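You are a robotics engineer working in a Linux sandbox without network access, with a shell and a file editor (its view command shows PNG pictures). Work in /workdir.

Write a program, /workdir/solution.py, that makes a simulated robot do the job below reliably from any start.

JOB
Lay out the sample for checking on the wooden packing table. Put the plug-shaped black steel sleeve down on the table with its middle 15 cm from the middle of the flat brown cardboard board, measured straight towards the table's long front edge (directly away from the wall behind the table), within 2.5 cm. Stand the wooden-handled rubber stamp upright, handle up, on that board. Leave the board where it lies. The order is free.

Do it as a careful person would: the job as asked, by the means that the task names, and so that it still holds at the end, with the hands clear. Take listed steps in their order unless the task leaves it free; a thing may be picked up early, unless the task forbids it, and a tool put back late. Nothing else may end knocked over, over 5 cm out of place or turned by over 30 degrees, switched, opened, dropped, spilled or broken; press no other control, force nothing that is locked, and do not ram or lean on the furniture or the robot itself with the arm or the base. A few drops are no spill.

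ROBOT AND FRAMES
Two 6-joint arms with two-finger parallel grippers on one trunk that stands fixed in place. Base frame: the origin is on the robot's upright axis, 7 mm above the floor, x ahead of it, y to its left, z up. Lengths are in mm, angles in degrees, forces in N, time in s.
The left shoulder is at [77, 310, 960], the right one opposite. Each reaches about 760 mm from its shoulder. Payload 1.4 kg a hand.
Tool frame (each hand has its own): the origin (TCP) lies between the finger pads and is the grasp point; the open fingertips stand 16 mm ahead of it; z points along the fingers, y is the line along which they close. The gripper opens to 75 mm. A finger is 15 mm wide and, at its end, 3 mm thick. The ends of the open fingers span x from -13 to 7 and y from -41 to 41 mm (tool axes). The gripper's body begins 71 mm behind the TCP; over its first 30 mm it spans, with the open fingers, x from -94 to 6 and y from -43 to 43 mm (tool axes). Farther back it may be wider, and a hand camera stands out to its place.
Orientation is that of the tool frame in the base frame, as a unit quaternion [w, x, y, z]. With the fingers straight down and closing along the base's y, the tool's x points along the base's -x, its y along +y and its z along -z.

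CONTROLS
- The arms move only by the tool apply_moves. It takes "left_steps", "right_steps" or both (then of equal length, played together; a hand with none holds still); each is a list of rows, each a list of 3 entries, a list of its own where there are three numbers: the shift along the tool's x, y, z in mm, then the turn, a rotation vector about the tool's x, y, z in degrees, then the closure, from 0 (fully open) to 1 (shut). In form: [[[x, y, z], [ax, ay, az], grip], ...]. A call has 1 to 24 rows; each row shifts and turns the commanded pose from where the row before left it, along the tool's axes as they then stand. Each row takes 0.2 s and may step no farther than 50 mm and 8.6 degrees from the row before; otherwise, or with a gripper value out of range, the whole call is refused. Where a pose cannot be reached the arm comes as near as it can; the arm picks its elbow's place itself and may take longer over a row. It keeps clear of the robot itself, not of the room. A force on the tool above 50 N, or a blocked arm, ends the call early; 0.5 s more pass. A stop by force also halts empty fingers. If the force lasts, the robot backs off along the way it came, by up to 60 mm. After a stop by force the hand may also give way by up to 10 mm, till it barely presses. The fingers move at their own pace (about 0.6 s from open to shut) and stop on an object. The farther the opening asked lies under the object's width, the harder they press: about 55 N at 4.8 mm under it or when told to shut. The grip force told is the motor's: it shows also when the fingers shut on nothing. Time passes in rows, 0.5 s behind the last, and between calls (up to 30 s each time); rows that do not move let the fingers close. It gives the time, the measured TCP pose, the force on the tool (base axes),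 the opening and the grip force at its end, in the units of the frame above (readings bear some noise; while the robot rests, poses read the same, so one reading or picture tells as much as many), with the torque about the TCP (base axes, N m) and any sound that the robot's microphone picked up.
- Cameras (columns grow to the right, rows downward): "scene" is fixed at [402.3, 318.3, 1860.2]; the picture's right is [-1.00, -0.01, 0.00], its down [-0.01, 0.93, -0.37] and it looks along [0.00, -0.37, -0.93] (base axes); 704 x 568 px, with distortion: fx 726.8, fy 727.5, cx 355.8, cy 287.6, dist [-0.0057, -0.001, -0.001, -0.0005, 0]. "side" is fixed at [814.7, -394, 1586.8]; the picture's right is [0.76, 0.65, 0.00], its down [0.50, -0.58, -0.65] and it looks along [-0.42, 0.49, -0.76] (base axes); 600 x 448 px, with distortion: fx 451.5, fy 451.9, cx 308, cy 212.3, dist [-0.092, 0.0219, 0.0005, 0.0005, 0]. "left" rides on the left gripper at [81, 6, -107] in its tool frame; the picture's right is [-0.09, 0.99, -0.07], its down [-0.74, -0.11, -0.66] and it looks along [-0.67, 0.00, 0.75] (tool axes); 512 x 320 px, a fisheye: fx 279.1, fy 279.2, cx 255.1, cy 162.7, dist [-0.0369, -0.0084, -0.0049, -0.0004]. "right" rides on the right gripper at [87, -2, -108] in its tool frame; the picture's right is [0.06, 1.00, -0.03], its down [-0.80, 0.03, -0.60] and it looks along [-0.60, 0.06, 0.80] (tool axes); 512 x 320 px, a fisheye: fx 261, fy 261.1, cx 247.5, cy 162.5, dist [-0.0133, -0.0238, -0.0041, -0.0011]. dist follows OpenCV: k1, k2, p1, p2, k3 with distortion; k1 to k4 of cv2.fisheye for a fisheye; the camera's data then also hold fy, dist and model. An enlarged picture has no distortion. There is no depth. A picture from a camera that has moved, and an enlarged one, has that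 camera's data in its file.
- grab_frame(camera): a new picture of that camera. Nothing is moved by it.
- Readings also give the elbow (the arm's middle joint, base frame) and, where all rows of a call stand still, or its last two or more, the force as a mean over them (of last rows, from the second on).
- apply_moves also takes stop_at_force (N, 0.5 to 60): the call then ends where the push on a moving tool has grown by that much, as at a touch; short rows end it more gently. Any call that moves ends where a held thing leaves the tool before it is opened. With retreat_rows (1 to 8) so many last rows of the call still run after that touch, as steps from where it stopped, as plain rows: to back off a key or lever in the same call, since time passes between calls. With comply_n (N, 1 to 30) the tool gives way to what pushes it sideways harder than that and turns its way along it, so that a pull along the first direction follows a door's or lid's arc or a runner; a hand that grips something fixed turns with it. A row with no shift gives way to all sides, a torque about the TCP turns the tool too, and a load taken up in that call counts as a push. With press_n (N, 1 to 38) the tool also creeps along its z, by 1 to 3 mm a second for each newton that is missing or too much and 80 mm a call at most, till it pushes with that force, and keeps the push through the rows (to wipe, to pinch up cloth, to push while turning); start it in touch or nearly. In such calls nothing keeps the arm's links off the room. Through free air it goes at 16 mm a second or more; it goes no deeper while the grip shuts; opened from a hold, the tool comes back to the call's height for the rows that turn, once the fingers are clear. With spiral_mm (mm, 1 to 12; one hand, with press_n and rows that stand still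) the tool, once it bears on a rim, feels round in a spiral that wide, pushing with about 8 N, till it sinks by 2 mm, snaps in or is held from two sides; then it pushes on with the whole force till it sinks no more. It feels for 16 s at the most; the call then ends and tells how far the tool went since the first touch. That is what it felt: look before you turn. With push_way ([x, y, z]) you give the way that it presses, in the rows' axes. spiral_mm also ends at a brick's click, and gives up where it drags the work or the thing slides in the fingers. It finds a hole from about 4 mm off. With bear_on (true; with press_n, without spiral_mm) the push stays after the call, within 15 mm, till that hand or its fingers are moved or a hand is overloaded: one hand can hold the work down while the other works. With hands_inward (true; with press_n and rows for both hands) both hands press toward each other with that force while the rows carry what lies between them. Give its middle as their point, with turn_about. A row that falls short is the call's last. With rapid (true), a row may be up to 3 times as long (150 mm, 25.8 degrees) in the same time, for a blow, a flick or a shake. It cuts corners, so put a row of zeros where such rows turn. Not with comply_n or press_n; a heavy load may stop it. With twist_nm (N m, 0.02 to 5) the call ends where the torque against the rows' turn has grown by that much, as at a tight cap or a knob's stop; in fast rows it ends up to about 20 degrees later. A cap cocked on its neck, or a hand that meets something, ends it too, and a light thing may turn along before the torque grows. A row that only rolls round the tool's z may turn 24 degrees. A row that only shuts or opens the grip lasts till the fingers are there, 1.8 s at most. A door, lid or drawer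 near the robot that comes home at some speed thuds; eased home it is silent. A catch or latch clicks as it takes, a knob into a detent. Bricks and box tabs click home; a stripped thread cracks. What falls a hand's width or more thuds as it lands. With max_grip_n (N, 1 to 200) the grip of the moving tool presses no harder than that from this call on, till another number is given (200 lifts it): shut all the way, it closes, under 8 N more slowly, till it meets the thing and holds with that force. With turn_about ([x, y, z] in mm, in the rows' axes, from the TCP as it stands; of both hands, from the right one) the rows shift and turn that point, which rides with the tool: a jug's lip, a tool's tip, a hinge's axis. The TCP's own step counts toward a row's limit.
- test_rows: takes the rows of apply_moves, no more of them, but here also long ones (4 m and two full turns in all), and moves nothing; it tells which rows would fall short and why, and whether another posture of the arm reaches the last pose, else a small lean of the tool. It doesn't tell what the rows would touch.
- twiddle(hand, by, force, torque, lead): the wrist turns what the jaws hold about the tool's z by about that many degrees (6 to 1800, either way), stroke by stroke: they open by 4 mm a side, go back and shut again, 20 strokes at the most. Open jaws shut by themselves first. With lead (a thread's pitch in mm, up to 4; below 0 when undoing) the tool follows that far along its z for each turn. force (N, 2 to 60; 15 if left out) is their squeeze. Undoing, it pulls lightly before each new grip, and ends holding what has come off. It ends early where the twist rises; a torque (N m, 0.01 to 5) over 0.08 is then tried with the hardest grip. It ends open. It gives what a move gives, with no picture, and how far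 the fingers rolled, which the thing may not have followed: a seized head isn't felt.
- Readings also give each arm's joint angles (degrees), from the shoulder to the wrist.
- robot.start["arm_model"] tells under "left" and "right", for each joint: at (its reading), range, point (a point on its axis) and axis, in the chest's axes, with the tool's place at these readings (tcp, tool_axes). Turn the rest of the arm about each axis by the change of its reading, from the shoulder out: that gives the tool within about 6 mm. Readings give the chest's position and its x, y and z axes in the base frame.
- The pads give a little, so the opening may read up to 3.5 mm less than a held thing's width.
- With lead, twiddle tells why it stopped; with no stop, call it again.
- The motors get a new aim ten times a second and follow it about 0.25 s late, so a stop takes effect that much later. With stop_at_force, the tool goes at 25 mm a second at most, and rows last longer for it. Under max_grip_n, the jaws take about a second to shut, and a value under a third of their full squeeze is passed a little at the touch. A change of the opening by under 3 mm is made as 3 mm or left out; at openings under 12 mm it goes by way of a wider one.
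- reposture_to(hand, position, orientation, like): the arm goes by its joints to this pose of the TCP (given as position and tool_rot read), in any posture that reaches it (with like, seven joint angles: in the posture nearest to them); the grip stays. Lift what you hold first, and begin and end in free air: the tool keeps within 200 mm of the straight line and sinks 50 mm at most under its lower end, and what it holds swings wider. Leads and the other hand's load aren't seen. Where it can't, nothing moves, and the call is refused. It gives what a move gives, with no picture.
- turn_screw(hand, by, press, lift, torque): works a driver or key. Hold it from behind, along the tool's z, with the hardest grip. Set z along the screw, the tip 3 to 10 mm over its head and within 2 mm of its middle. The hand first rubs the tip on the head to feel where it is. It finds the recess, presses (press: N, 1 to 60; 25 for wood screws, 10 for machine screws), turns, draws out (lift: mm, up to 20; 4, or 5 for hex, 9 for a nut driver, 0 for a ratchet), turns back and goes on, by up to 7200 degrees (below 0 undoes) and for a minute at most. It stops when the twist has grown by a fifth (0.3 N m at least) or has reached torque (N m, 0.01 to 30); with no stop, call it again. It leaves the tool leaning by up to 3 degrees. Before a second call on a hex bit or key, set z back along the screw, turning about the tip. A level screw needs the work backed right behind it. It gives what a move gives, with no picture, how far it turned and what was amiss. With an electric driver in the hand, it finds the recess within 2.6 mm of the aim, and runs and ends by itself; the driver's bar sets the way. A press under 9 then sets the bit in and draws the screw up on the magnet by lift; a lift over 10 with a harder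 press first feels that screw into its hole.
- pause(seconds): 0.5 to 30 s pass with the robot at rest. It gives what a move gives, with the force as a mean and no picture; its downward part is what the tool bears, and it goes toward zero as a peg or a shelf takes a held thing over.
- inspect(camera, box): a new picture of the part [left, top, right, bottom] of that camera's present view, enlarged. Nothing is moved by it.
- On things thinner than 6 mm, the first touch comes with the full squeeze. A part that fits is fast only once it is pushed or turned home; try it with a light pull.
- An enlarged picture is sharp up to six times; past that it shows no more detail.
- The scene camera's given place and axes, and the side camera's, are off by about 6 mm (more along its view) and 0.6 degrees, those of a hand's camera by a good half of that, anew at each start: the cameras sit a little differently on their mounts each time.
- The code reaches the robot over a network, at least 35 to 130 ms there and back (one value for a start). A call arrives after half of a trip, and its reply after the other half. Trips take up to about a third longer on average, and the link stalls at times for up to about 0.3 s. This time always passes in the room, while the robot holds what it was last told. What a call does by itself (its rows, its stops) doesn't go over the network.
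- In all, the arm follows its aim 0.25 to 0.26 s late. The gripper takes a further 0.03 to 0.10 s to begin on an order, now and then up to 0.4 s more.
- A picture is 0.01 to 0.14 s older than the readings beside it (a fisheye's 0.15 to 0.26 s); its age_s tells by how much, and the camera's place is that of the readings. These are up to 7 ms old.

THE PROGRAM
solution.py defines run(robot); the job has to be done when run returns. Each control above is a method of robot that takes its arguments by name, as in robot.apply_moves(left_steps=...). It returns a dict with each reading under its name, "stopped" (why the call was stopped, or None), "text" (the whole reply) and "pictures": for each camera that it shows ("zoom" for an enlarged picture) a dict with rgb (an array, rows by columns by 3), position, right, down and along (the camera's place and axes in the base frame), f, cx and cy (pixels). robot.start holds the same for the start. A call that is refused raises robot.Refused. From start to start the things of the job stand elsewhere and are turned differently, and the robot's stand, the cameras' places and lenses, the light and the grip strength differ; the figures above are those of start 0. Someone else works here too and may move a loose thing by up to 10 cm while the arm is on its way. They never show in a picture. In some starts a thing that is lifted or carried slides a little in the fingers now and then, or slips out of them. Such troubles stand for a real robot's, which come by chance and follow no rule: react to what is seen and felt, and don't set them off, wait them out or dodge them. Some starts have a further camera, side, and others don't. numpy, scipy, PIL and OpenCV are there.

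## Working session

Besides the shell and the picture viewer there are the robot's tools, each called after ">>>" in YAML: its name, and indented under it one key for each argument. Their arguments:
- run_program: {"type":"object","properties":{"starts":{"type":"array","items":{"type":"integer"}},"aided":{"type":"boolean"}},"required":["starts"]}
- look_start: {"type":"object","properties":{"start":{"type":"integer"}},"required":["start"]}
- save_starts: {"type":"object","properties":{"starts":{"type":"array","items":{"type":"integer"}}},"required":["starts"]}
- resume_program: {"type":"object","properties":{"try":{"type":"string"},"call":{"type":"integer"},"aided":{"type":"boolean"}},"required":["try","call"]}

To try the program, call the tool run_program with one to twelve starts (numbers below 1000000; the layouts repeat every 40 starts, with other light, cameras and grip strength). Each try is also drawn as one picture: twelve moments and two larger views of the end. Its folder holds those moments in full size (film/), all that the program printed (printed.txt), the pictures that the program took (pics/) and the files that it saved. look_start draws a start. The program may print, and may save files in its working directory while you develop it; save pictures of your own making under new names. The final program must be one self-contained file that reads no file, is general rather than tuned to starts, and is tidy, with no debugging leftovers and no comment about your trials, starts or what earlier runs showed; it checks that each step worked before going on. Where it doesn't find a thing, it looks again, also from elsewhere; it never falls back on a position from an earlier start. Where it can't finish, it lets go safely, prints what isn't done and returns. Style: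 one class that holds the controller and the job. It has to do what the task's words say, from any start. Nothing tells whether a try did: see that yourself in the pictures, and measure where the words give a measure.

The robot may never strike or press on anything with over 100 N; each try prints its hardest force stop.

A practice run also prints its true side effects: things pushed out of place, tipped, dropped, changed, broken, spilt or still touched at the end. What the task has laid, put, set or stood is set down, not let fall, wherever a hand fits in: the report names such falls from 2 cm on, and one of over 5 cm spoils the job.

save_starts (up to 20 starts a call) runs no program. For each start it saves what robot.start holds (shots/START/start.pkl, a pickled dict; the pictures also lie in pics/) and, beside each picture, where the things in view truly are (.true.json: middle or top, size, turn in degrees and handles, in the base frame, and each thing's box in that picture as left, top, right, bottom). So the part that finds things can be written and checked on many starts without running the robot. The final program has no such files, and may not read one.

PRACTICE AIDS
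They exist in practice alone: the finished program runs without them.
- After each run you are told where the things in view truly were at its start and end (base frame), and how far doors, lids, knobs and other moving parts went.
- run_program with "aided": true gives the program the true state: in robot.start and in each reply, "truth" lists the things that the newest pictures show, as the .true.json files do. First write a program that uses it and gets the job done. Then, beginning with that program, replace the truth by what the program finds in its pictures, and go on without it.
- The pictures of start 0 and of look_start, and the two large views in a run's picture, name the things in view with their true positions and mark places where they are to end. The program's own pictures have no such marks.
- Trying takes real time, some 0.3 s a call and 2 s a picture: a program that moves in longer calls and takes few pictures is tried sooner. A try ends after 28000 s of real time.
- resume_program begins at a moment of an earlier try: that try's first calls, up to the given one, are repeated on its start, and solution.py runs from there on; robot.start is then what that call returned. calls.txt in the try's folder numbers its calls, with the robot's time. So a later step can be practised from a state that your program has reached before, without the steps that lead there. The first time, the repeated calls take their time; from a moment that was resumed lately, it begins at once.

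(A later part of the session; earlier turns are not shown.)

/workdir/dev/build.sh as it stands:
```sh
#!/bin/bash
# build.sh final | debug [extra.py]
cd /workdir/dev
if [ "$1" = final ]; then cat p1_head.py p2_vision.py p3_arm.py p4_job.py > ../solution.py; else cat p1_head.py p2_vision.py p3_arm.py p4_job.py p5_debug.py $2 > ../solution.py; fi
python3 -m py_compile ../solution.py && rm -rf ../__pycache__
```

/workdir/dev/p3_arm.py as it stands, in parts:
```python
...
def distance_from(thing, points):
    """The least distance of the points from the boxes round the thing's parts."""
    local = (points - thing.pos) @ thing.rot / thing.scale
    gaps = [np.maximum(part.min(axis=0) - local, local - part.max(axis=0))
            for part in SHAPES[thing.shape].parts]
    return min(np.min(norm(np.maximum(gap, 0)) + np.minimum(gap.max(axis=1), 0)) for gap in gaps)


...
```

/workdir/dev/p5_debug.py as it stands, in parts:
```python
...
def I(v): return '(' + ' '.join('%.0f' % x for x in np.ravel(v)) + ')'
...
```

```bash
cd /workdir && python3 dev/sm.py 17
```

```text
== 017_start1
SURVEY c8 scene dz -2 dout 0.3 | board (1 8) m0.65 | stamp (-1 7) m0.72 | sleeve (-1 10) m0.89 sl.err (175 237) st.err (-99 196)
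   c12 stamp right pitch 56 az 27 turn -1 cost 79 | .87 .83 .85 .84 .84 .83(-4 0 -1) H.87(-1 -1 -1)f26 H.87(-2 -2 -1)f32 B.82(3 6 -1) T-26(3 2) foot 5 tilt 1
S m0.69 m0.71 m0.97 sl.err (176 237) st.err (2 -6)
   c54 sleeve left pitch 36 az -1 turn 0 cost 51 | .82 .76 .80 T-19(-1 0) .73(-6 -1 10) H.73(0 -1 15)f19 H.80(0 -1 15)f35 T-38(6 -3) foot 0 tilt 2
S m0.69 m0.71 sl.err (2 -12) st.err (2 -6)
Done.
RESULT t 121 sleeve err 13 stamp (1 -6) relyaw 70.0 tilt 0
== 017_start14
SURVEY c8 scene dz 3 dout 0.1 | board (4 -2) m0.65 | stamp (3 -2) m0.91 | sleeve (3 -3) m0.92 sl.err (-121 329) st.err (-88 184)
   c12 stamp right pitch 50 az 7 turn 0 cost 57 | .81 .85 .86 .78 .78 .77 .76(-2 -1 -1) H.78(-3 0 0)f26 H.77(-3 0 -0)f32 B.64(1 6 2) H.76(-3 0 0)f31 B.62(1 -1 -1) T-26(1 0) foot 5 tilt 0
S m0.72 m0.69 sl.err (-121 330) st.err (4 0)
   c60 sleeve left pitch 42 az -17 turn -28 short 18 cost 93 | .79 .86 .87 T-23(1 -0) sight #25 sleeve FAIL held #26 sleeve FAIL held #27 sleeve FAIL T-21(5 -5) foot 0 tilt 0
S m0.72 m0.67 m0.95 sl.err (5 1) st.err (4 -0)
Done.
RESULT t 125 sleeve err 8 stamp (6 1) relyaw 18.0 tilt 0
== 017_start15
SURVEY c9 scene dz -12 dout -0.1 | board (2 7) m0.62 | stamp (-1 2) m0.78 | sleeve (-1 6) m0.89 sl.err (-111 92) st.err (-239 354)
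   c13 stamp left pitch 60 az -77 turn 63 cost 118 | .66 .72 .73 .62 .65(-2 -1 0) H.80(5 -0 -5)f25 H.84(6 0 -7)f29 B.80(2 -11 1) H.87(5 0 -5)f29 B.78(-2 -3 0) H.87(6 1 -6)f29 B.80(-5 1 2) T-23(-0 -0) foot 6 tilt 2
S m0.64 m0.88 m0.98 sl.err (-111 93) st.err (-8 -2)
   c59 sleeve left pitch 30 az -6 turn 0 cost 32 | .79 .83 .83 T-25(0 -0) .83(2 -1 5) H.85(3 0 5)f24 H.89(2 0 5)f22 T-24(7 -2) foot 0 tilt 1
S m0.65 m0.88 m0.95 sl.err (3 -4) st.err (-7 -2)
Done.
RESULT t 124 sleeve err 6 stamp (-6 0) relyaw -13.0 tilt 0
== 017_start18
SURVEY c11 scene dz -4 dout 0.1 | board (-3 -20) m0.72 | stamp (-1 -18) m0.81 | sleeve (-3 -23) m0.74 sl.err (-26 149) st.err (-214 236)
   c15 stamp right pitch 56 az 35 turn -10 cost 102 | .86 .79 .83 .86 .83(-4 -1 1) H.89(-4 1 1)f27 H.86(-3 0 1)f32 B.78(6 5 -0) H.88(-3 0 1)f31 B.84(4 9 -2) H.88(-3 0 1)f31 B.82(4 4 -3) T-27(2 1) foot 4 tilt 0
S m0.78 m0.72 m0.81 sl.err (-25 147) st.err (10 5)
   c63 sleeve left pitch 30 az 10 turn -44 cost 37 | .73 .76 .75 T-24(0 0) .81(3 -0 4) H.90(3 0 4)f24 H.89(2 1 4)f23 T-25(4 -3) foot 0 tilt 1
S m0.79 m0.71 m0.97 sl.err (4 8) st.err (11 6)
Done.
RESULT t 119 sleeve err 8 stamp (10 5) relyaw 52.0 tilt 0
== 017_start19
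SURVEY c8 scene dz -9 dout 0.1 | board (-6 -5) m0.63 | stamp (-5 -6) m0.80 | sleeve (-9 -5) m0.94 sl.err (87 153) st.err (-274 161)
   c12 stamp right pitch 40 az -8 turn 31 cost 50 | .78 .64 .70 .73 .70(-2 -0 1) held #9 stamp FAIL H.74(-5 0 1)f31 B.65(5 4 0) T-25(5 2) foot 5 tilt 1
S m0.71 m0.81 sl.err (86 153) st.err (-4 -1)
   c54 sleeve left pitch 30 az 3 turn -48 cost 38 | .85 .82 .83 T-15(-0 -0) .82(1 -0 5) H.89(1 -3 5)f28 H.89(1 -2 5)f23 T-22(2 -2) foot 0 tilt 2
S m0.73 m0.82 sl.err (7 8) st.err (-4 -1)
Done.
RESULT t 118 sleeve err 13 stamp (-3 -3) relyaw -18.0 tilt 0
== 017_start2
SURVEY c8 scene dz -7 dout 0.2 | board (12 6) m0.75 | stamp (9 4) m0.87 | sleeve (10 8) m0.90 sl.err (168 161) st.err (-148 44)
   c12 stamp right pitch 42 az 33 turn -12 cost 52 | .84 .87 .89 .92 .90(-1 -1 0) H.91(0 0 -0)f23 H.95(0 0 -0)f32 B.71(0 -5 -3) T-28(2 1) foot 5 tilt 1
S m0.83 m0.75 m0.99 sl.err (168 161) st.err (4 3)
   c52 sleeve left pitch 39 az -18 turn 0 cost 61 | .80 .79 .83 T-8(2 -0) .84(1 2 10) H.92(0 -1 8)f23 H.92(1 -0 7)f21 T-23(3 -4) foot -1 tilt 1
S m0.83 m0.75 sl.err (4 1) st.err (4 3)
Done.
RESULT t 121 sleeve err 8 stamp (4 2) relyaw 14.0 tilt 0
== 017_start20
SURVEY c8 scene dz 2 dout 0.2 | board (3 -4) m0.76 | stamp (3 -5) m0.92 | sleeve (2 -4) m0.92 sl.err (-145 -56) st.err (-186 271)
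   c13 stamp left pitch 58 az -21 turn 3 cost 108 | .94 .82 .80 .85 .84(-2 0 1) H.78(-1 -0 1)f26 H.80(-1 -0 1)f34 B.78(7 6 -3) H.79(-1 -0 1)f33 B.80(0 1 -1) T-28(1 0) foot 5 tilt 2
S m0.81 m0.84 sl.err (-145 -56) st.err (6 -4)
   c61 sleeve left pitch 27 az 7 turn -29 cost 32 | .79 .72 .76 T-28(-0 0) .77(1 -1 7) H.85(1 0 7)f26 H.86(1 0 7)f26 T-27(5 -2) foot 0 tilt 1
S m0.81 m0.84 m0.99 sl.err (2 -2) st.err (6 -4)
Done.
RESULT t 123 sleeve err 4 stamp (5 -2) relyaw -72.0 tilt 0
== 017_start21
SURVEY c8 scene dz 7 dout -0.2 | board (4 -9) m0.76 | stamp (5 -6) m0.86 | sleeve (-2 -13) m0.70 sl.err (-5 126) st.err (-170 190)
   c12 stamp right pitch 48 az 20 turn 0 cost 50 | .81 .78 .80 .79 .80(-1 -0 -0) H.79(-3 -0 2)f26 H.78(-3 -0 2)f30 B.87(2 3 -0) T-25(3 2) foot 5 tilt 1
S m0.83 m0.75 m0.80 sl.err (-4 126) st.err (-2 7)
   c54 sleeve left pitch 18 az 0 turn -11 cost 23 | .81 .80 .73 T-15(0 -0) .72(0 -2 13) H.89(1 -2 11)f24 H.84(1 -1 12)f24 T-25(0 -0) foot 0 tilt 0
S m0.83 m0.74 m0.99 sl.err (7 9) st.err (-2 7)
Done.
RESULT t 110 sleeve err 11 stamp (-3 7) relyaw -1.0 tilt 0
```

```bash
cd /workdir && cat > dev/x_moved.py <<'EOF'

class Moved(Debug):
    n = 0
    def transfer(s, kind):
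        if not hasattr(s, 'rng'):
            s.rng = np.random.default_rng(int(abs(sum(s.robot.start['right_position'])) * 10)); s.donek = set()
        if kind not in s.donek:
            s.donek.add(kind)
            which = [kind, 'board'][s.rng.integers(2)]
            t = s.things[which]
            for _ in range(200):
                a = s.rng.uniform(0, 7); d = s.rng.uniform(25, 100) * np.array([np.cos(a), np.sin(a), 0])
                p = t.pos + d
                if (p - s.edge.point) @ s.edge.out < (-220 if which == 'board' else -50) and p[0] < (730 if which == 'board' else 620) and all(distance_from(o, p[None]) > (85 if which == 'board' else 50) for k, o in s.things.items() if k != which and not (k == 'stamp' and kind == 'sleeve' and which == 'board')): break
            print('Trouble: FAKE belief shift', which, I(d)); t.pos = p
            if which == 'board' and kind == 'sleeve': s.things['stamp'].pos = s.things['stamp'].pos + d
        super().transfer(kind)
JOB = Moved
EOF
dev/build.sh debug x_moved.py
```

```text
(no output)
```

>>> run_program:
  starts: [99,103,140,143,88]
  aided: true

```text
start 99: the program ran to its end; ended at 181 s after 166 calls; force stops 0; side effects: none; picture: runs/018_start99/film.png
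truly, at the start (base frame, mm): steel sleeve middle [531.0, 81.0, 871.0], turned -177.0 degrees; packing table top top [666.0, -93.0, 859.0], turned -92.0 degrees; rubber stamp middle [423.0, -346.0, 897.0], turned -140.0 degrees; cardboard offcut middle [591.0, -77.0, 862.0], turned 88.0 degrees; cardboard crumb middle [402.0, -458.0, 861.0], turned -151.0 degrees; cardboard crumb middle [506.0, -316.0, 861.0], turned 92.0 degrees; cardboard crumb middle [452.0, -450.0, 861.0], turned -105.0 degrees; cardboard crumb middle [495.0, -393.0, 861.0], turned -145.0 degrees; cardboard crumb middle [523.0, -356.0, 861.0], turned -145.0 degrees; shop scale tare button middle [592.0, 415.0, 922.0], slid to -0.0 (shut 0.0, open 2.0); cardboard crumb middle [515.0, -433.0, 861.0], turned 99.0 degrees; shop scale middle [739.0, 384.0, 1063.0], turned -124.0 degrees; batch card middle [447.0, -681.0, 860.0], turned -112.0 degrees
truly, at the end (base frame, mm): steel sleeve middle [446.0, -61.0, 871.0], turned 138.0 degrees; packing table top top [666.0, -93.0, 859.0], turned -92.0 degrees; rubber stamp middle [595.0, -76.0, 902.0], turned -106.0 degrees; cardboard offcut middle [592.0, -77.0, 862.0], turned 88.0 degrees; cardboard crumb middle [402.0, -458.0, 861.0], turned -151.0 degrees; cardboard crumb middle [452.0, -450.0, 861.0], turned -105.0 degrees; cardboard crumb middle [506.0, -316.0, 861.0], turned 92.0 degrees; cardboard crumb middle [495.0, -393.0, 861.0], turned -145.0 degrees; cardboard crumb middle [523.0, -356.0, 861.0], turned -145.0 degrees; cardboard crumb middle [515.0, -433.0, 861.0], turned 99.0 degrees; shop scale tare button middle [592.0, 415.0, 922.0], slid to -0.0 (shut 0.0, open 2.0)
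truly, parts that move: shop scale tare button slides from 0 (shut) to 2 (open) mm: -0 at the start, -0 to -0 on the way, -0 at the end

start 103: the program ran to its end; ended at 233 s after 176 calls; force stops 0; side effects: none; picture: runs/018_start103/film.png
truly, at the start (base frame, mm): steel sleeve middle [325.0, -641.0, 942.0], turned 94.0 degrees; packing table top top [214.0, -858.0, 929.0], turned 179.0 degrees; rubber stamp middle [145.0, -584.0, 970.0], turned 157.0 degrees; cardboard offcut middle [131.0, -969.0, 932.0], turned -1.0 degrees; cardboard crumb middle [-27.0, -691.0, 932.0], turned 3.0 degrees; cardboard crumb middle [-69.0, -710.0, 932.0], turned 125.0 degrees; cardboard crumb middle [-110.0, -681.0, 931.0], turned 126.0 degrees; cardboard crumb middle [-152.0, -702.0, 931.0], turned 10.0 degrees; cardboard crumb middle [-172.0, -635.0, 932.0], turned 166.0 degrees; cardboard crumb middle [-181.0, -582.0, 932.0], turned 120.0 degrees
truly, at the end (base frame, mm): steel sleeve middle [146.0, -818.0, 942.0], turned 94.0 degrees; packing table top top [214.0, -858.0, 929.0], turned 179.0 degrees; rubber stamp middle [111.0, -974.0, 975.0], turned 179.0 degrees; cardboard offcut middle [131.0, -969.0, 932.0], turned -2.0 degrees

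start 140: the program ran to its end; ended at 182 s after 160 calls; force stops 0; side effects: none; picture: runs/018_start140/film.png
truly, at the start (base frame, mm): steel sleeve middle [415.0, 41.0, 854.0], turned -173.0 degrees; packing table top top [700.0, -53.0, 842.0], turned -89.0 degrees; rubber stamp middle [441.0, -90.0, 879.0], turned 14.0 degrees; cardboard offcut middle [709.0, 100.0, 845.0], turned 91.0 degrees; cardboard crumb middle [557.0, -280.0, 844.0], turned 96.0 degrees; shop scale tare button middle [562.0, 465.0, 904.0], slid to -0.0 (shut 0.0, open 2.0); cardboard crumb middle [576.0, -318.0, 844.0], turned -142.0 degrees; cardboard crumb middle [465.0, -424.0, 844.0], turned -148.0 degrees; cardboard crumb middle [552.0, -356.0, 844.0], turned -141.0 degrees; cardboard crumb middle [512.0, -414.0, 844.0], turned -101.0 degrees
truly, at the end (base frame, mm): steel sleeve middle [561.0, 99.0, 854.0], turned 158.0 degrees; packing table top top [700.0, -53.0, 842.0], turned -89.0 degrees; rubber stamp middle [694.0, 108.0, 884.0], turned 46.0 degrees; cardboard offcut middle [711.0, 97.0, 845.0], turned 91.0 degrees; cardboard crumb middle [465.0, -424.0, 844.0], turned -148.0 degrees; cardboard crumb middle [512.0, -414.0, 844.0], turned -101.0 degrees; cardboard crumb middle [552.0, -356.0, 844.0], turned -141.0 degrees; cardboard crumb middle [557.0, -280.0, 844.0], turned 96.0 degrees; shop scale tare button middle [562.0, 465.0, 904.0], slid to -0.0 (shut 0.0, open 2.0); cardboard crumb middle [576.0, -318.0, 844.0], turned -142.0 degrees; cardboard crumb middle [573.0, -394.0, 844.0], turned 102.0 degrees
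truly, parts that move: shop scale tare button slides from 0 (shut) to 2 (open) mm: -0 at the start, -0 to -0 on the way, -0 at the end

start 143: the program ran to its end; ended at 232 s after 211 calls; force stops 0; side effects: none; picture: runs/018_start143/film.png
truly, at the start (base frame, mm): steel sleeve middle [325.0, -641.0, 942.0], turned 94.0 degrees; packing table top top [214.0, -858.0, 929.0], turned 179.0 degrees; rubber stamp middle [145.0, -584.0, 970.0], turned 157.0 degrees; cardboard offcut middle [131.0, -969.0, 932.0], turned -1.0 degrees; cardboard crumb middle [-27.0, -691.0, 932.0], turned 3.0 degrees; cardboard crumb middle [-69.0, -710.0, 932.0], turned 125.0 degrees; cardboard crumb middle [-110.0, -681.0, 931.0], turned 126.0 degrees; cardboard crumb middle [-152.0, -702.0, 931.0], turned 10.0 degrees; cardboard crumb middle [-172.0, -635.0, 932.0], turned 166.0 degrees; cardboard crumb middle [-181.0, -582.0, 932.0], turned 120.0 degrees
truly, at the end (base frame, mm): steel sleeve middle [134.0, -818.0, 942.0], turned 96.0 degrees; packing table top top [214.0, -858.0, 929.0], turned 179.0 degrees; rubber stamp middle [129.0, -980.0, 975.0], turned 172.0 degrees; cardboard offcut middle [128.0, -969.0, 932.0], turned -2.0 degrees

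start 88: the simulator could not run this start; take another
```

```bash
cd /workdir && python3 dev/sm.py 18
```

```text
== 018_start103
SURVEY c9 scene dz -4 dout -0.8 | board (0 7) m0.63 | stamp (2 9) m0.95 | sleeve (2 9) m0.82 sl.err (191 180) st.err (7 387)
Trouble: FAKE belief shift stamp (-17 -71 0)
   c13 stamp right pitch 62 az -104 turn 20 cost 103 | .64 .48 .87 .78 .74(-2 0 5) H.84(0 0 1)f27 H.71(-3 0 5)f28 B.47(-8 20 56) H.87(0 0 0)f17 B.53(-13 40 -1) H.82(1 1 0)f16 B.58(-14 36 2) T-19(0 -2) foot 0 tilt 3
S m0.71 m0.77 m0.88 sl.err (191 180) st.err (-19 163)
   .77 .91
Trouble: the stamp seems to have been moved
S m0.72 m0.85 m0.88 sl.err (191 180) st.err (-18 163)
   c77 stamp right pitch 68 az -83 turn -0 nudge 22 cost 162 | .76 .93 .71 .86 .72 .69(1 1 -0) H.87(4 0 -3)f25 H.82(3 0 -3)f32 B.59(2 -16 -3) T-17(-1 1) foot 15 tilt 1
  ** moved rubber stamp (108 -975 985) (111 -974 975) yaw 175.0 179.0 tilt 0
S m0.69 m0.81 m0.87 sl.err (191 180) st.err (-20 -5)
Trouble: FAKE belief shift sleeve (32 -60 0)
   .56 .53
Trouble: the sleeve seems to have been moved
S m0.69 m0.75 m0.79 sl.err (191 180) st.err (-20 -5)
   c127 sleeve right pitch 36 az -86 turn 0 cost 37 | .77 .76 .79 T-27(-1 0) .86(4 1 4) H.88(4 0 4)f28 H.88(4 0 4)f21 T-22(0 -2) foot 0 tilt 2
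S m0.69 m0.75 m0.97 sl.err (11 3) st.err (-20 -5)
Done.
RESULT t 232 sleeve err 12 stamp (-20 -6) relyaw 1.0 tilt 0
== 018_start140
SURVEY c9 scene dz 5 dout 0.6 | board (3 7) m0.68 | stamp (3 3) m0.91 | sleeve (6 7) m0.65 sl.err (-142 -55) st.err (-188 272)
Trouble: FAKE belief shift board (-26 45 0)
   c13 stamp left pitch 52 az -45 turn 32 cost 79 | .86 .75 .79 .78 .80(-2 1 2) H.74(7 1 3)f23 H.77(7 0 3)f34 B.70(27 -40 -4) H.76(7 0 2)f30 B.78(2 -3 2) H.77(9 0 4)f24 B.73(0 -0 1) T-19(0 -1) foot 10 tilt 2
  ** moved rubber stamp (694 109 891) (694 108 884) yaw 46.0 46.0 tilt 0
S m0.69 m0.75 m0.73 sl.err (-144 -54) st.err (10 16)
Trouble: FAKE belief shift sleeve (9 -31 0)
   c61 sleeve left pitch 24 az 7 turn -29 cost 29 | .69 .82 .71 T-33(-0 -0) .72(5 1 9) H.87(4 0 9)f26 H.85(3 0 10)f29 T-29(4 -2) foot 0 tilt 2
S m0.78 m0.83 m0.91 sl.err (-11 35) st.err (11 15)
   c114 sleeve left pitch 30 az -22 turn 0 cost 30 | .76 .79 .83 T-12(-0 0) .81(3 0 10) H.88(5 0 9)f25 H.88(6 1 10)f36 T-37(1 -1) foot 0 tilt 5
S m0.76 m0.83 m0.97 sl.err (-1 5) st.err (10 16)
Done.
RESULT t 181 sleeve err 5 stamp (11 17) relyaw -45.0 tilt 0
== 018_start143
   !! left hand out of reach, approached as far as the arm can: row 24 (row 24: the arm would meet the robot's body; short by 10.0 mm and 2.0 degrees)
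Trouble: the left arm fell short
SURVEY c33 scene dz -18 dout -0.7 | board (-11 -5) m0.56 | stamp (-8 -2) m0.74 | sleeve (-5 0) m0.63 sl.err (196 184) st.err (9 389)
Trouble: FAKE belief shift stamp (31 16 0)
   .79 .75
Trouble: the stamp seems to have been moved
S m0.61 m0.84 m0.69 sl.err (194 194) st.err (-5 390)
   c52 stamp right pitch 68 az -100 turn 15 cost 138 | .80 .79 .88 .87 .86(-1 -2 1) H.84(-3 0 0)f26 H.85(-3 0 1)f24 B.81(-8 -1 9) H.86(-3 0 1)f22 B.82(-1 -1 -0) T-16(-0 -2) foot 5 tilt 4
S m0.61 m0.89 m0.68 sl.err (197 194) st.err (-1 -14)
Trouble: FAKE belief shift sleeve (36 64 0)
   .50 .47
Trouble: the sleeve seems to have been moved
S m0.61 m0.89 m0.65 sl.err (189 190) st.err (-1 -14)
   c119 sleeve right pitch 36 az -85 turn 2 cost 41 | .80 .82 .81 T-30(0 0) .86(2 -1 4) H.91(2 -0 4)f26 H.85(2 -0 5)f22 T-22(0 -2) foot 0 tilt 3
S m0.60 m0.89 m0.97 sl.err (16 -8) st.err (-1 -14)
   c170 sleeve right pitch 36 az -84 turn 0 cost 41 | .82 .83 .81 T-26(0 0) .82(3 2 6) H.85(6 0 3)f25 H.81(5 -0 4)f15 T-14(0 1) foot 0 tilt 1
S m0.61 m0.89 m0.97 sl.err (2 3) st.err (-1 -14)
Done.
RESULT t 231 sleeve err 4 stamp (1 -11) relyaw -6.0 tilt 0
== 018_start99
SURVEY c8 scene dz -1 dout -0.4 | board (6 2) m0.68 | stamp (3 -3) m0.92 | sleeve (3 -2) m0.89 sl.err (87 148) st.err (-279 162)
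Trouble: FAKE belief shift board (-30 31 0)
   c12 stamp right pitch 38 az -8 turn 34 cost 49 | .73 .72 .71 .75 .74 .75(-0 0 -1) H.73(1 -0 -3)f27 H.79(0 0 -2)f31 B.67(26 -25 5) H.81(-1 0 -2)f30 B.62(4 -4 -2) H.80(-0 -0 -1)f30 B.63(-1 0 0) T-25(2 1) foot 5 tilt 0
S m0.66 m0.72 m0.96 sl.err (87 148) st.err (-2 -2)
Trouble: FAKE belief shift board (98 8 0)
   c61 sleeve left pitch 39 az 3 turn -39 cost 60 | .76 .73 .77 T-17(-0 -0) .81(-0 -2 9) H.94(0 -0 8)f24 H.87(0 -0 8)f21
Trouble: the board seems to have been moved
   T-27(3 -2) foot 0 tilt 1
S m0.66 m0.71 m0.93 sl.err (92 146) st.err (-1 -2)
   c121 sleeve left pitch 27 az 2 turn -46 cost 35 | .77 .72 .73 T-25(-0 0) .75(2 0 8) H.85(2 -0 7)f27 H.81(2 -0 7)f24 T-25(0 -2) foot 0 tilt 2
S m0.74 m0.80 sl.err (1 7) st.err (-1 -2)
Done.
RESULT t 180 sleeve err 11 stamp (1 -3) relyaw -14.0 tilt 0
```

```bash
cd /workdir && grep -v "^  mv" runs/018_start143/printed.txt | head -40 | cut -c1-220; grep "^  mv" runs/018_start143/printed.txt | head -12 | cut -c1-200
```

```text
 examine #1 scene board (115 -990 885) 0.67 -> board (112 -991 885) m0.57 s1.034
 examine #2 scene board (157 -586 885) 0.28 -> None
 examine #3 scene stamp (129 -594 885) 0.78 -> stamp (129 -594 885) m0.74 s1.050
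 examine #4 scene sleeve (317 -655 885) 0.62 -> None
 examine #5 scene sleeve (-479 -1076 885) 0.46 -> None
 examine #6 scene sleeve (-391 -973 885) 0.45 -> None
 examine #7 scene sleeve (-390 -899 885) 0.41 -> None
 examine #9 side board (162 -975 885) 0.72 -> board (162 -975 885) m0.74 s1.080
 examine #10 side stamp (179 -570 885) 0.79 -> stamp (177 -573 885) m0.85 s1.090
 examine #11 side sleeve (364 -632 885) 0.54 -> None
 examine #12 side sleeve (691 -941 885) 0.46 -> None
 examine #13 side sleeve (749 -1017 885) 0.44 -> None
 examine #14 side sleeve (596 -956 885) 0.40 -> None
   !! left hand out of reach, approached as far as the arm can: row 24 (row 24: the arm would meet the robot's body; short by 10.0 mm and 2.0 degrees)
Trouble: the left arm fell short
 examine #16 scene board (115 -990 885) 0.67 -> board (112 -991 885) m0.56 s1.034
 examine #17 scene board (159 -587 885) 0.29 -> None
 examine #18 scene board (-267 -1090 885) 0.25 -> None
 examine #19 scene stamp (129 -594 885) 0.78 -> stamp (129 -594 885) m0.74 s1.050
 examine #20 scene sleeve (317 -655 885) 0.62 -> sleeve (316 -650 885) m0.63 s1.097
 examine #21 scene sleeve (-475 -1075 885) 0.47 -> None
 examine #22 scene sleeve (-391 -973 885) 0.45 -> None
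 examine #23 scene sleeve (-390 -899 885) 0.42 -> None
SURVEY c33 scene dz -18 dout -0.7 | board (-11 -5) m0.56 | stamp (-8 -2) m0.74 | sleeve (-5 0) m0.63 sl.err (196 184) st.err (9 389)
Trouble: FAKE belief shift stamp (31 16 0)
PLAN c33 stamp right pitch 62 az -93 turn 8 short 0 nudge 0 cost 109 lens None 1.4s
 sight #24 stamp jump (-25 -38 30) m0.79 up (-1 3) tool (-90 -28 112) err (-2 -24 11) foot 0 tilt 0
 sight #25 stamp jump (-9 13 7) m0.75 up (0 6) tool (2 -9 37) err (-11 -11 19) foot 0 tilt 0
Trouble: the stamp seems to have been moved
 examine #27 scene board (123 -973 911) 0.70 -> board (123 -974 911) m0.61 s1.051
 examine #28 scene board (160 -574 911) 0.26 -> None
 examine #29 scene stamp (137 -585 911) 0.79 -> stamp (138 -585 911) m0.84 s1.047
 examine #30 scene sleeve (-594 -1070 911) 0.59 -> None
 examine #31 scene sleeve (321 -643 911) 0.57 -> sleeve (322 -630 911) m0.69 s1.275
 examine #32 scene sleeve (-459 -1058 911) 0.49 -> None
 examine #33 scene sleeve (-375 -955 911) 0.45 -> None
SURVEY c48 scene dz -18 dout -0.7 | board (-8 -5) m0.61 | stamp (-7 -1) m0.84 | sleeve (-3 11) m0.69 sl.err (194 194) st.err (-5 390)
PLAN c48 stamp right pitch 62 az -100 turn 15 short 0 nudge 0 cost 109 lens [-1.8  0.2 -1.8] 1.4s
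 sight #34 stamp jump (1 -24 30) m0.80 up (-1 2) tool (-75 1 105) err (-6 -24 12) foot 0 tilt 0
 sight #35 stamp jump (-2 15 5) m0.79 up (-0 5) tool (2 -6 37) err (-8 -9 17) foot 0 tilt 0
  mv c1 3 l clear_hands/park 11 (398 303 1051) lag (1 0 -4) F (4 0 1) g 75.0
  mv c2 6 l park/swing 16 (235 300 1085) lag (0 -0 1) F (1 2 2) g 75.0
  mv c3 8 r clear_hands/park 5 (188 -622 1062) lag (0 -0 -6) F (-2 4 -4) g 75.0
  mv c5 14 r park/swing 25 (235 -300 1085) lag (-0 -2 1) F (0 -1 3) g 75.0
  mv c21 24 l overviews/swing 32 (48 -27 1131) lag (0 0 0) F (0 5 -4) g 75.0
  mv c21 24 l clear_hands/park 0 (48 -27 1131) lag (0 0 0) F (0 5 -4) g 75.0
  mv c23 30 l park/swing 25 (235 300 1085) lag (-0 -4 1) F (2 -2 3) g 75.0
  mv c34 38 r approach/swing 17 (173 -481 1071) lag (2 1 -2) F (-2 2 -3) g 75.0
  mv c36 42 r approach/glide 17 (143 -557 1030) lag (2 0 1) F (3 -0 1) g 75.0
  mv c38 44 r clear_hands/let_go 3 (143 -557 1030) lag (2 0 1) F (2 -1 2) g 75.0
  mv c39 46 r clear_hands/let_go 6 (146 -508 1070) lag (1 -1 -4) F (0 -0 -4) g 75.0
  mv c39 46 r clear_hands/park 0 (146 -508 1070) lag (1 -1 -4) F (0 -0 -4) g 75.0
```

```bash
cd /workdir && grep -E "sight|held|TOUCH|resting|PLAN|Trouble" runs/018_start103/printed.txt | cut -c1-200 | head -50; grep -B9 TOUCH runs/018_start103/printed.txt | sed -n 11,22p | cut -c1-200;  grep -B12 -A1 TOUCH runs/018_start140/printed.txt | head -14 | cut -c1-200
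```

```text
Trouble: FAKE belief shift stamp (-17 -71 0)
PLAN c9 stamp right pitch 62 az -104 turn 20 short 0 nudge 0 cost 102 lens None 1.4s
 sight #4 stamp jump (-4 13 -15) m0.64 up (-1 -5) tool (-33 -10 137) err (-20 -50 -20) foot 0 tilt 0
 sight #5 stamp jump (-2 -3 38) m0.48 up (-4 -6) tool (-35 -1 40) err (-21 -52 18) foot 0 tilt 0
PLAN c13 stamp right pitch 62 az -104 turn 20 short 0 nudge 0 cost 103 lens [-4.4  1.2 -2.6] 1.3s
 sight #6 stamp jump (7 37 -4) m0.87 up (0 2) tool (22 -0 -8) err (-14 -15 14) foot 0 tilt 0
 sight #7 stamp jump (3 1 0) m0.78 up (-0 2) tool (1 1 12) err (-11 -14 15) foot 0 tilt 0
 sight #8 stamp jump (-2 -1 -0) m0.74 up (-0 2) tool (-2 0 5) err (-13 -15 15) foot 0 tilt 0
 held #9 stamp jump (0 -1 -1) m0.84 up (2 6) tool (0 0 1) err (-13 -15 14) foot 27 tilt 1
 held #10 stamp jump (-0 0 1) m0.71 up (-1 2) tool (-3 0 5) err (-19 -17 23) foot 28 tilt 4
 held #11 board jump (-8 20 56) m0.47 up (2 1) tool (42 -6 2) err (-5 75 70) foot 0 tilt 0
 held #12 stamp jump (-0 -0 -1) m0.87 up (-1 6) tool (0 0 0) err (-19 -17 21) foot 17 tilt 4
 held #13 board jump (-13 40 -1) m0.53 up (2 -1) tool (42 -8 -17) err (-18 115 69) foot 0 tilt 0
 held #14 stamp jump (1 -1 -0) m0.82 up (-1 6) tool (1 1 0) err (-18 -18 22) foot 16 tilt 4
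 held #15 board jump (-14 36 2) m0.58 up (2 -2) tool (40 -10 -18) err (-31 151 71) foot 0 tilt 0
 TOUCH from 1033 dz (-4 -6 -8 -10 -11 -16 -17 -19 -19 -19) lag 9 drift (0 -2)
  resting (117 -806 972) foot 0 tilt 3
PLAN c59 stamp right pitch 48 az -83 turn 0 short 0 nudge 0 cost 49 lens [-4.4  1.2 -2.6] 0.5s
 sight #21 stamp jump (0 -110 -14) m0.77 up (1 4) tool (-130 -10 184) err (-15 -30 19) foot 0 tilt 0
 sight #22 stamp jump (-6 5 -2) m0.91 up (2 4) tool (3 -5 56) err (-21 -25 17) foot 0 tilt 0
Trouble: the stamp seems to have been moved
PLAN c72 stamp right pitch 48 az -83 turn 0 short 0 nudge 0 cost 49 lens [-4.4  1.2 -2.6] 0.6s
 sight #27 stamp jump (1 -110 -13) m0.76 up (1 5) tool (-133 -8 183) err (-14 -30 20) foot 0 tilt 0
 sight #28 stamp jump (-7 5 -2) m0.93 up (2 4) tool (5 -6 54) err (-21 -25 18) foot 0 tilt 0
PLAN c77 stamp right pitch 68 az -83 turn -0 short 0 nudge 22 cost 162 lens [-4.4  1.2 -2.6] 1.6s
 sight #29 stamp jump (-1 8 5) m0.71 up (3 3) tool (-11 -1 17) err (-22 -17 23) foot 0 tilt 0
 sight #30 stamp jump (-1 -1 -2) m0.86 up (3 7) tool (4 -1 15) err (-22 -18 21) foot 0 tilt 0
 sight #31 stamp jump (1 -1 0) m0.72 up (2 5) tool (-8 1 5) err (-21 -18 22) foot 0 tilt 0
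 sight #32 stamp jump (1 -3 0) m0.69 up (2 8) tool (1 1 -0) err (-20 -21 22) foot 0 tilt 0
 held #33 stamp jump (-0 1 -2) m0.87 up (2 9) tool (4 0 -3) err (-21 -19 21) foot 25 tilt 1
 held #34 stamp jump (-0 1 0) m0.82 up (2 8) tool (3 0 -3) err (-23 -17 22) foot 32 tilt 0
 held #35 board jump (2 -16 -3) m0.59 up (4 1) tool (81 22 55) err (-19 -38 19) foot 0 tilt 0
 TOUCH from 1049 dz (-15 -25 -25 -25 -17) lag -5 drift (-1 1)
  resting (108 -975 985) foot 15 tilt 1
Trouble: FAKE belief shift sleeve (32 -60 0)
PLAN c111 sleeve right pitch 36 az -86 turn 0 short 0 nudge 0 cost 47 lens [-4.4  1.2 -2.6] 0.1s
 sight #41 sleeve jump (-30 20 -27) m0.56 up (-0 1) tool (-10 -30 143) err (-6 -54 -20) foot 0 tilt 0
 sight #42 sleeve jump (1 6 18) m0.53 up (-1 8) tool (-10 1 36) err (-4 -47 -2) foot 0 tilt 0
Trouble: the sleeve seems to have been moved
PLAN c123 sleeve right pitch 36 az -86 turn 0 short 0 nudge 0 cost 47 lens [-4.4  1.2 -2.6] 0.3s
 sight #47 sleeve jump (8 -14 -4) m0.77 up (-0 2) tool (-57 6 135) err (0 -27 3) foot 0 tilt 0
 sight #48 sleeve jump (-7 7 6) m0.76 up (-1 2) tool (5 -8 52) err (-7 -20 8) foot 0 tilt 0
PLAN c127 sleeve right pitch 36 az -86 turn 0 short 0 nudge 0 cost 37 lens [-4.4  1.2 -2.6] 0.2s
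 sight #49 sleeve jump (-1 0 -1) m0.79 up (-1 3) tool (16 3 31) err (-7 -20 7) foot 0 tilt 0
 TOUCH from 983 dz (1 -5 -11 -14 -18 -22 -24 -27 -28 -28 -28 -27) lag 16 drift (-1 0)
 sight #50 sleeve jump (-0 5 1) m0.86 up (-1 2) tool (4 1 4) err (-8 -15 9) foot 0 tilt 0
 held #51 sleeve jump (0 0 0) m0.88 up (-0 1) tool (4 0 4) err (-8 -15 9) foot 28 tilt 2
 held #52 sleeve jump (0 -0 -0) m0.88 up (-0 1) tool (4 0 4) err (-18 -18 14) foot 21 tilt 3
 TOUCH from 983 dz (-2 -9 -16 -20 -21 -22 -22 -22) lag 2 drift (0 -2)
  resting (146 -819 943) foot 0 tilt 2
--
  mv c93 134 r convey/glide 6 (88 -978 1051) lag (1 -1 2) F (0 9 -3) g 31.5
  mv c94 135 r convey/glide 3 (87 -988 1048) lag (1 -1 1) F (1 6 -2) g 31.5
 held #34 stamp jump (-0 1 0) m0.82 up (2 8) tool (3 0 -3) err (-23 -17 22) foot 32 tilt 0
 held #35 board jump (2 -16 -3) m0.59 up (4 1) tool (81 22 55) err (-19 -38 19) foot 0 tilt 0
  mv c97 136 r touch_down/touch_down 1 (87 -988 1044) lag (1 -1 -10) F (1 -7 1) g 31.5
  mv c98 137 r touch_down/touch_down 1 (87 -988 1040) lag (1 -1 -15) F (1 -9 1) g 31.5
  mv c99 138 r touch_down/touch_down 1 (87 -988 1036) lag (1 -1 -12) F (1 -9 2) g 31.5
  mv c100 139 r touch_down/touch_down 1 (87 -988 1032) lag (0 -1 -8) F (1 -10 3) g 31.5
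  mv c101 140 r touch_down/touch_down 1 (87 -988 1037) lag (-0 1 -5) F (-0 5 -3) g 31.5
 TOUCH from 1049 dz (-15 -25 -25 -25 -17) lag -5 drift (-1 1)
--
  mv c34 49 l _run_code/carry 5 (699 108 947) lag (0 2 -2) F (-8 3 -1) g 28.1
 held #13 stamp jump (0 -0 1) m0.76 up (-4 -4) tool (7 0 2) err (8 -0 8) foot 30 tilt 2
 held #14 board jump (2 -3 2) m0.78 up (-1 -3) tool (58 -7 73) err (9 -1 7) foot 0 tilt 0
  mv c37 50 l _run_code/carry 1 (698 102 947) lag (1 2 -4) F (7 -2 -1) g 28.1
 held #15 stamp jump (-1 -0 -3) m0.77 up (-3 -4) tool (9 0 4) err (7 -1 9) foot 24 tilt 2
 held #16 board jump (0 -0 1) m0.73 up (-1 -2) tool (56 -1 72) err (10 -1 7) foot 0 tilt 0
  mv c40 51 l touch_down/touch_down 1 (698 102 943) lag (-1 2 -16) F (6 -1 -0) g 28.1
  mv c41 52 l touch_down/touch_down 1 (699 102 939) lag (-1 1 -10) F (10 -3 -0) g 28.1
  mv c42 53 l touch_down/touch_down 1 (699 103 935) lag (-0 1 -14) F (8 -2 -0) g 28.1
  mv c43 54 l touch_down/touch_down 1 (699 103 931) lag (-1 1 -10) F (1 -0 -1) g 28.1
  mv c44 55 l touch_down/touch_down 1 (699 103 927) lag (2 1 -6) F (10 -2 1) g 28.1
  mv c45 55 l touch_down/touch_down 1 (699 103 932) lag (-1 1 -9) F (-13 4 -3) g 28.1
 TOUCH from 943 dz (-16 -14 -22 -22 -22 -19) lag -6 drift (0 -1)
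  resting (694 109 891) foot 10 tilt 2
```

```bash
cd /workdir && cat dev/vm.py; cat dev/t15.py; cat dev/ed.py; cat dev/vc.py | head -30
```

```text
# vm.py 7_2:18 19 7_0:3 : whole hand pictures, small
exec(open('/workdir/dev/vl.py').read().replace("__name__=='__main__'","False"))
ims=[]
for a in sys.argv[1:]:
    if ':' in a: r,a=a.split(':'); L=loadlog(r)
    im=pic(L[int(a)],r+':'+a); ims.append(im[:480,140:900].copy()); cv2.putText(ims[-1],r+':'+a,(5,470),0,0.9,(0,255,255),2)
mont(ims,'/tmp/o.png',3,600,380)
# re-track logged hand sightings, chaining own results
exec(open('/workdir/dev/vl.py').read().replace("__name__=='__main__'","False"))
import time
kind=sys.argv[1]; A=[]; t0=time.time()
for r in sys.argv[2:]:
    L=loadlog(r); line=r+' '
    for i,e in enumerate(L[:45]):
        if e.get('op')!='sight' or e['guess'].kind!=kind: continue
        t=track(viewof(e),e['guess'],e['edge'],(e['args'] or [25])[0]); o=e['res']
        A.append([o.match if o else .4,t.match])
        if not o or abs(t.match-o.match)>.04 or norm(t.pos-o.pos)>4: line+='#%d %.2f>%.2f j%.0f>%.0f '%(i,o.match if o else 0,t.match,norm(o.pos-e['guess'].pos) if o else 0,norm(t.pos-e['guess'].pos))
    print(line)
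print(np.mean(A,0),len(A),'%.2fs each'%((time.time()-t0)/len(A)))
import re
class F:
    def __init__(s, name): s.name = '/workdir/dev/' + name; s.s = open(s.name).read()
    def rep(s, a, b, n=1):
        assert s.s.count(a) == n, (a, s.s.count(a)); s.s = s.s.replace(a, b)
    def method(s, name, text):
        m = re.search(r'^    def %s\(.*?(?=^    def |^    # ---|^def run)' % name, s.s, re.S | re.M)
        tail = '\n\n\n' if s.s[m.end():].startswith('def run') else '\n\n'
        s.s = s.s[:m.start()] + (text.strip('\n') + tail if text else '') + s.s[m.end():]
    def func(s, name, text):
        m = re.search(r'^def %s\(.*?(?=^def |^# ---|^@|^[A-Z_]+ =|\Z)' % name, s.s, re.S | re.M)
        s.s = s.s[:m.start()] + (text.strip('\n') + '\n\n\n' if text else '') + s.s[m.end():]
    def save(s): open(s.name, 'w').write(s.s)
from vl import *
ims=[]; C={}
for a in sys.argv[1:]:
    if ':' in a: r,a=a.split(':')
    if r not in C: C[r]=loadlog(r)
    ims.append(crop(C[r][int(a)],r+':'+a))
mont(ims,'/tmp/o.png',min(4,len(ims)),400,400)
```

```bash
cd /workdir/dev && cat vl.py && python3 vc.py 18_143:4 11 31 18_140:3 17_21:3 13_47:3 18_143:1 13_43:1
```

```text
# vl.py RUN idx... : draw logged fits
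exec(open('/workdir/dev/p1_head.py').read()+open('/workdir/dev/p2_vision.py').read()+open('/workdir/dev/p3_arm.py').read())
import sys,glob,pickle; from mont import mont
np.set_printoptions(precision=2,suppress=True,linewidth=200)
def loadlog(r): return pickle.load(open(glob.glob('/workdir/runs/%03d_start%s/log.pkl'%(int(str(r).split('_')[0]),(str(r)+'_*').split('_')[1]))[0],'rb'))
def viewof(e):
    v=make_view(e['pic']); v.pos=e['pos'].copy(); v.hidden=np.unpackbits(e['hidden'])[:v.hidden.size].reshape(v.hidden.shape).astype(bool); v.camera=e['camera']; return v
def draw(im,v,t,col,k):
    pts=outline(v,t)[0]
    for p in project(v,placed(t,pts)): cv2.circle(im,tuple(np.round((p+.5)*k-.5).astype(int).tolist()),1,col,-1)
def pic(e,i=''):
    v=viewof(e); k=2 if v.size[0]<600 and v.fisheye else 1
    im=cv2.resize(np.ascontiguousarray(np.asarray(e['pic']['rgb'])[...,::-1]),None,fx=k,fy=k,interpolation=cv2.INTER_CUBIC)
    cs=cv2.findContours(cv2.resize(v.hidden.astype(np.uint8),None,fx=k,fy=k),cv2.RETR_LIST,cv2.CHAIN_APPROX_NONE)[0]; cv2.drawContours(im,cs,-1,(255,128,0),1)
    if e.get('guess') is not None: draw(im,v,e['guess'],(0,0,255),k)
    if e.get('res') is not None: draw(im,v,e['res'],(0,255,0),k)
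    cv2.putText(im,'#%s %s'%(i,e['camera']),(5,25),0,0.8,(0,255,255),2); return im
if __name__=='__main__':
    L=loadlog(sys.argv[1]); idx=[int(a) for a in sys.argv[2:]]
    ims=[pic(L[i],i) for i in idx]; fish=all(L[i]['camera'] in('left','right') for i in idx)
    mont(ims,'/tmp/o.png',*((2,896,560) if fish else (3,600,520)))
def crop(e,i=''):
    im=pic(e,i); v=viewof(e); t=e.get('res') or e['guess']; k=2 if v.fisheye else 1
    P=project(v,placed(t,np.vstack(SHAPES[t.shape].parts)))*k; c=((P.min(0)+P.max(0))/2).astype(int); h=int(np.ptp(P,axis=0).max()*.6+40); c=np.clip(c,0,v.size*k)
    im=cv2.resize(np.pad(im,((h,h),(h,h),(0,0)))[c[1]:c[1]+2*h,c[0]:c[0]+2*h],(400,400)); cv2.putText(im,'%s m%.2f'%(i,t.match),(5,20),0,0.6,(0,255,255),2); return im
```

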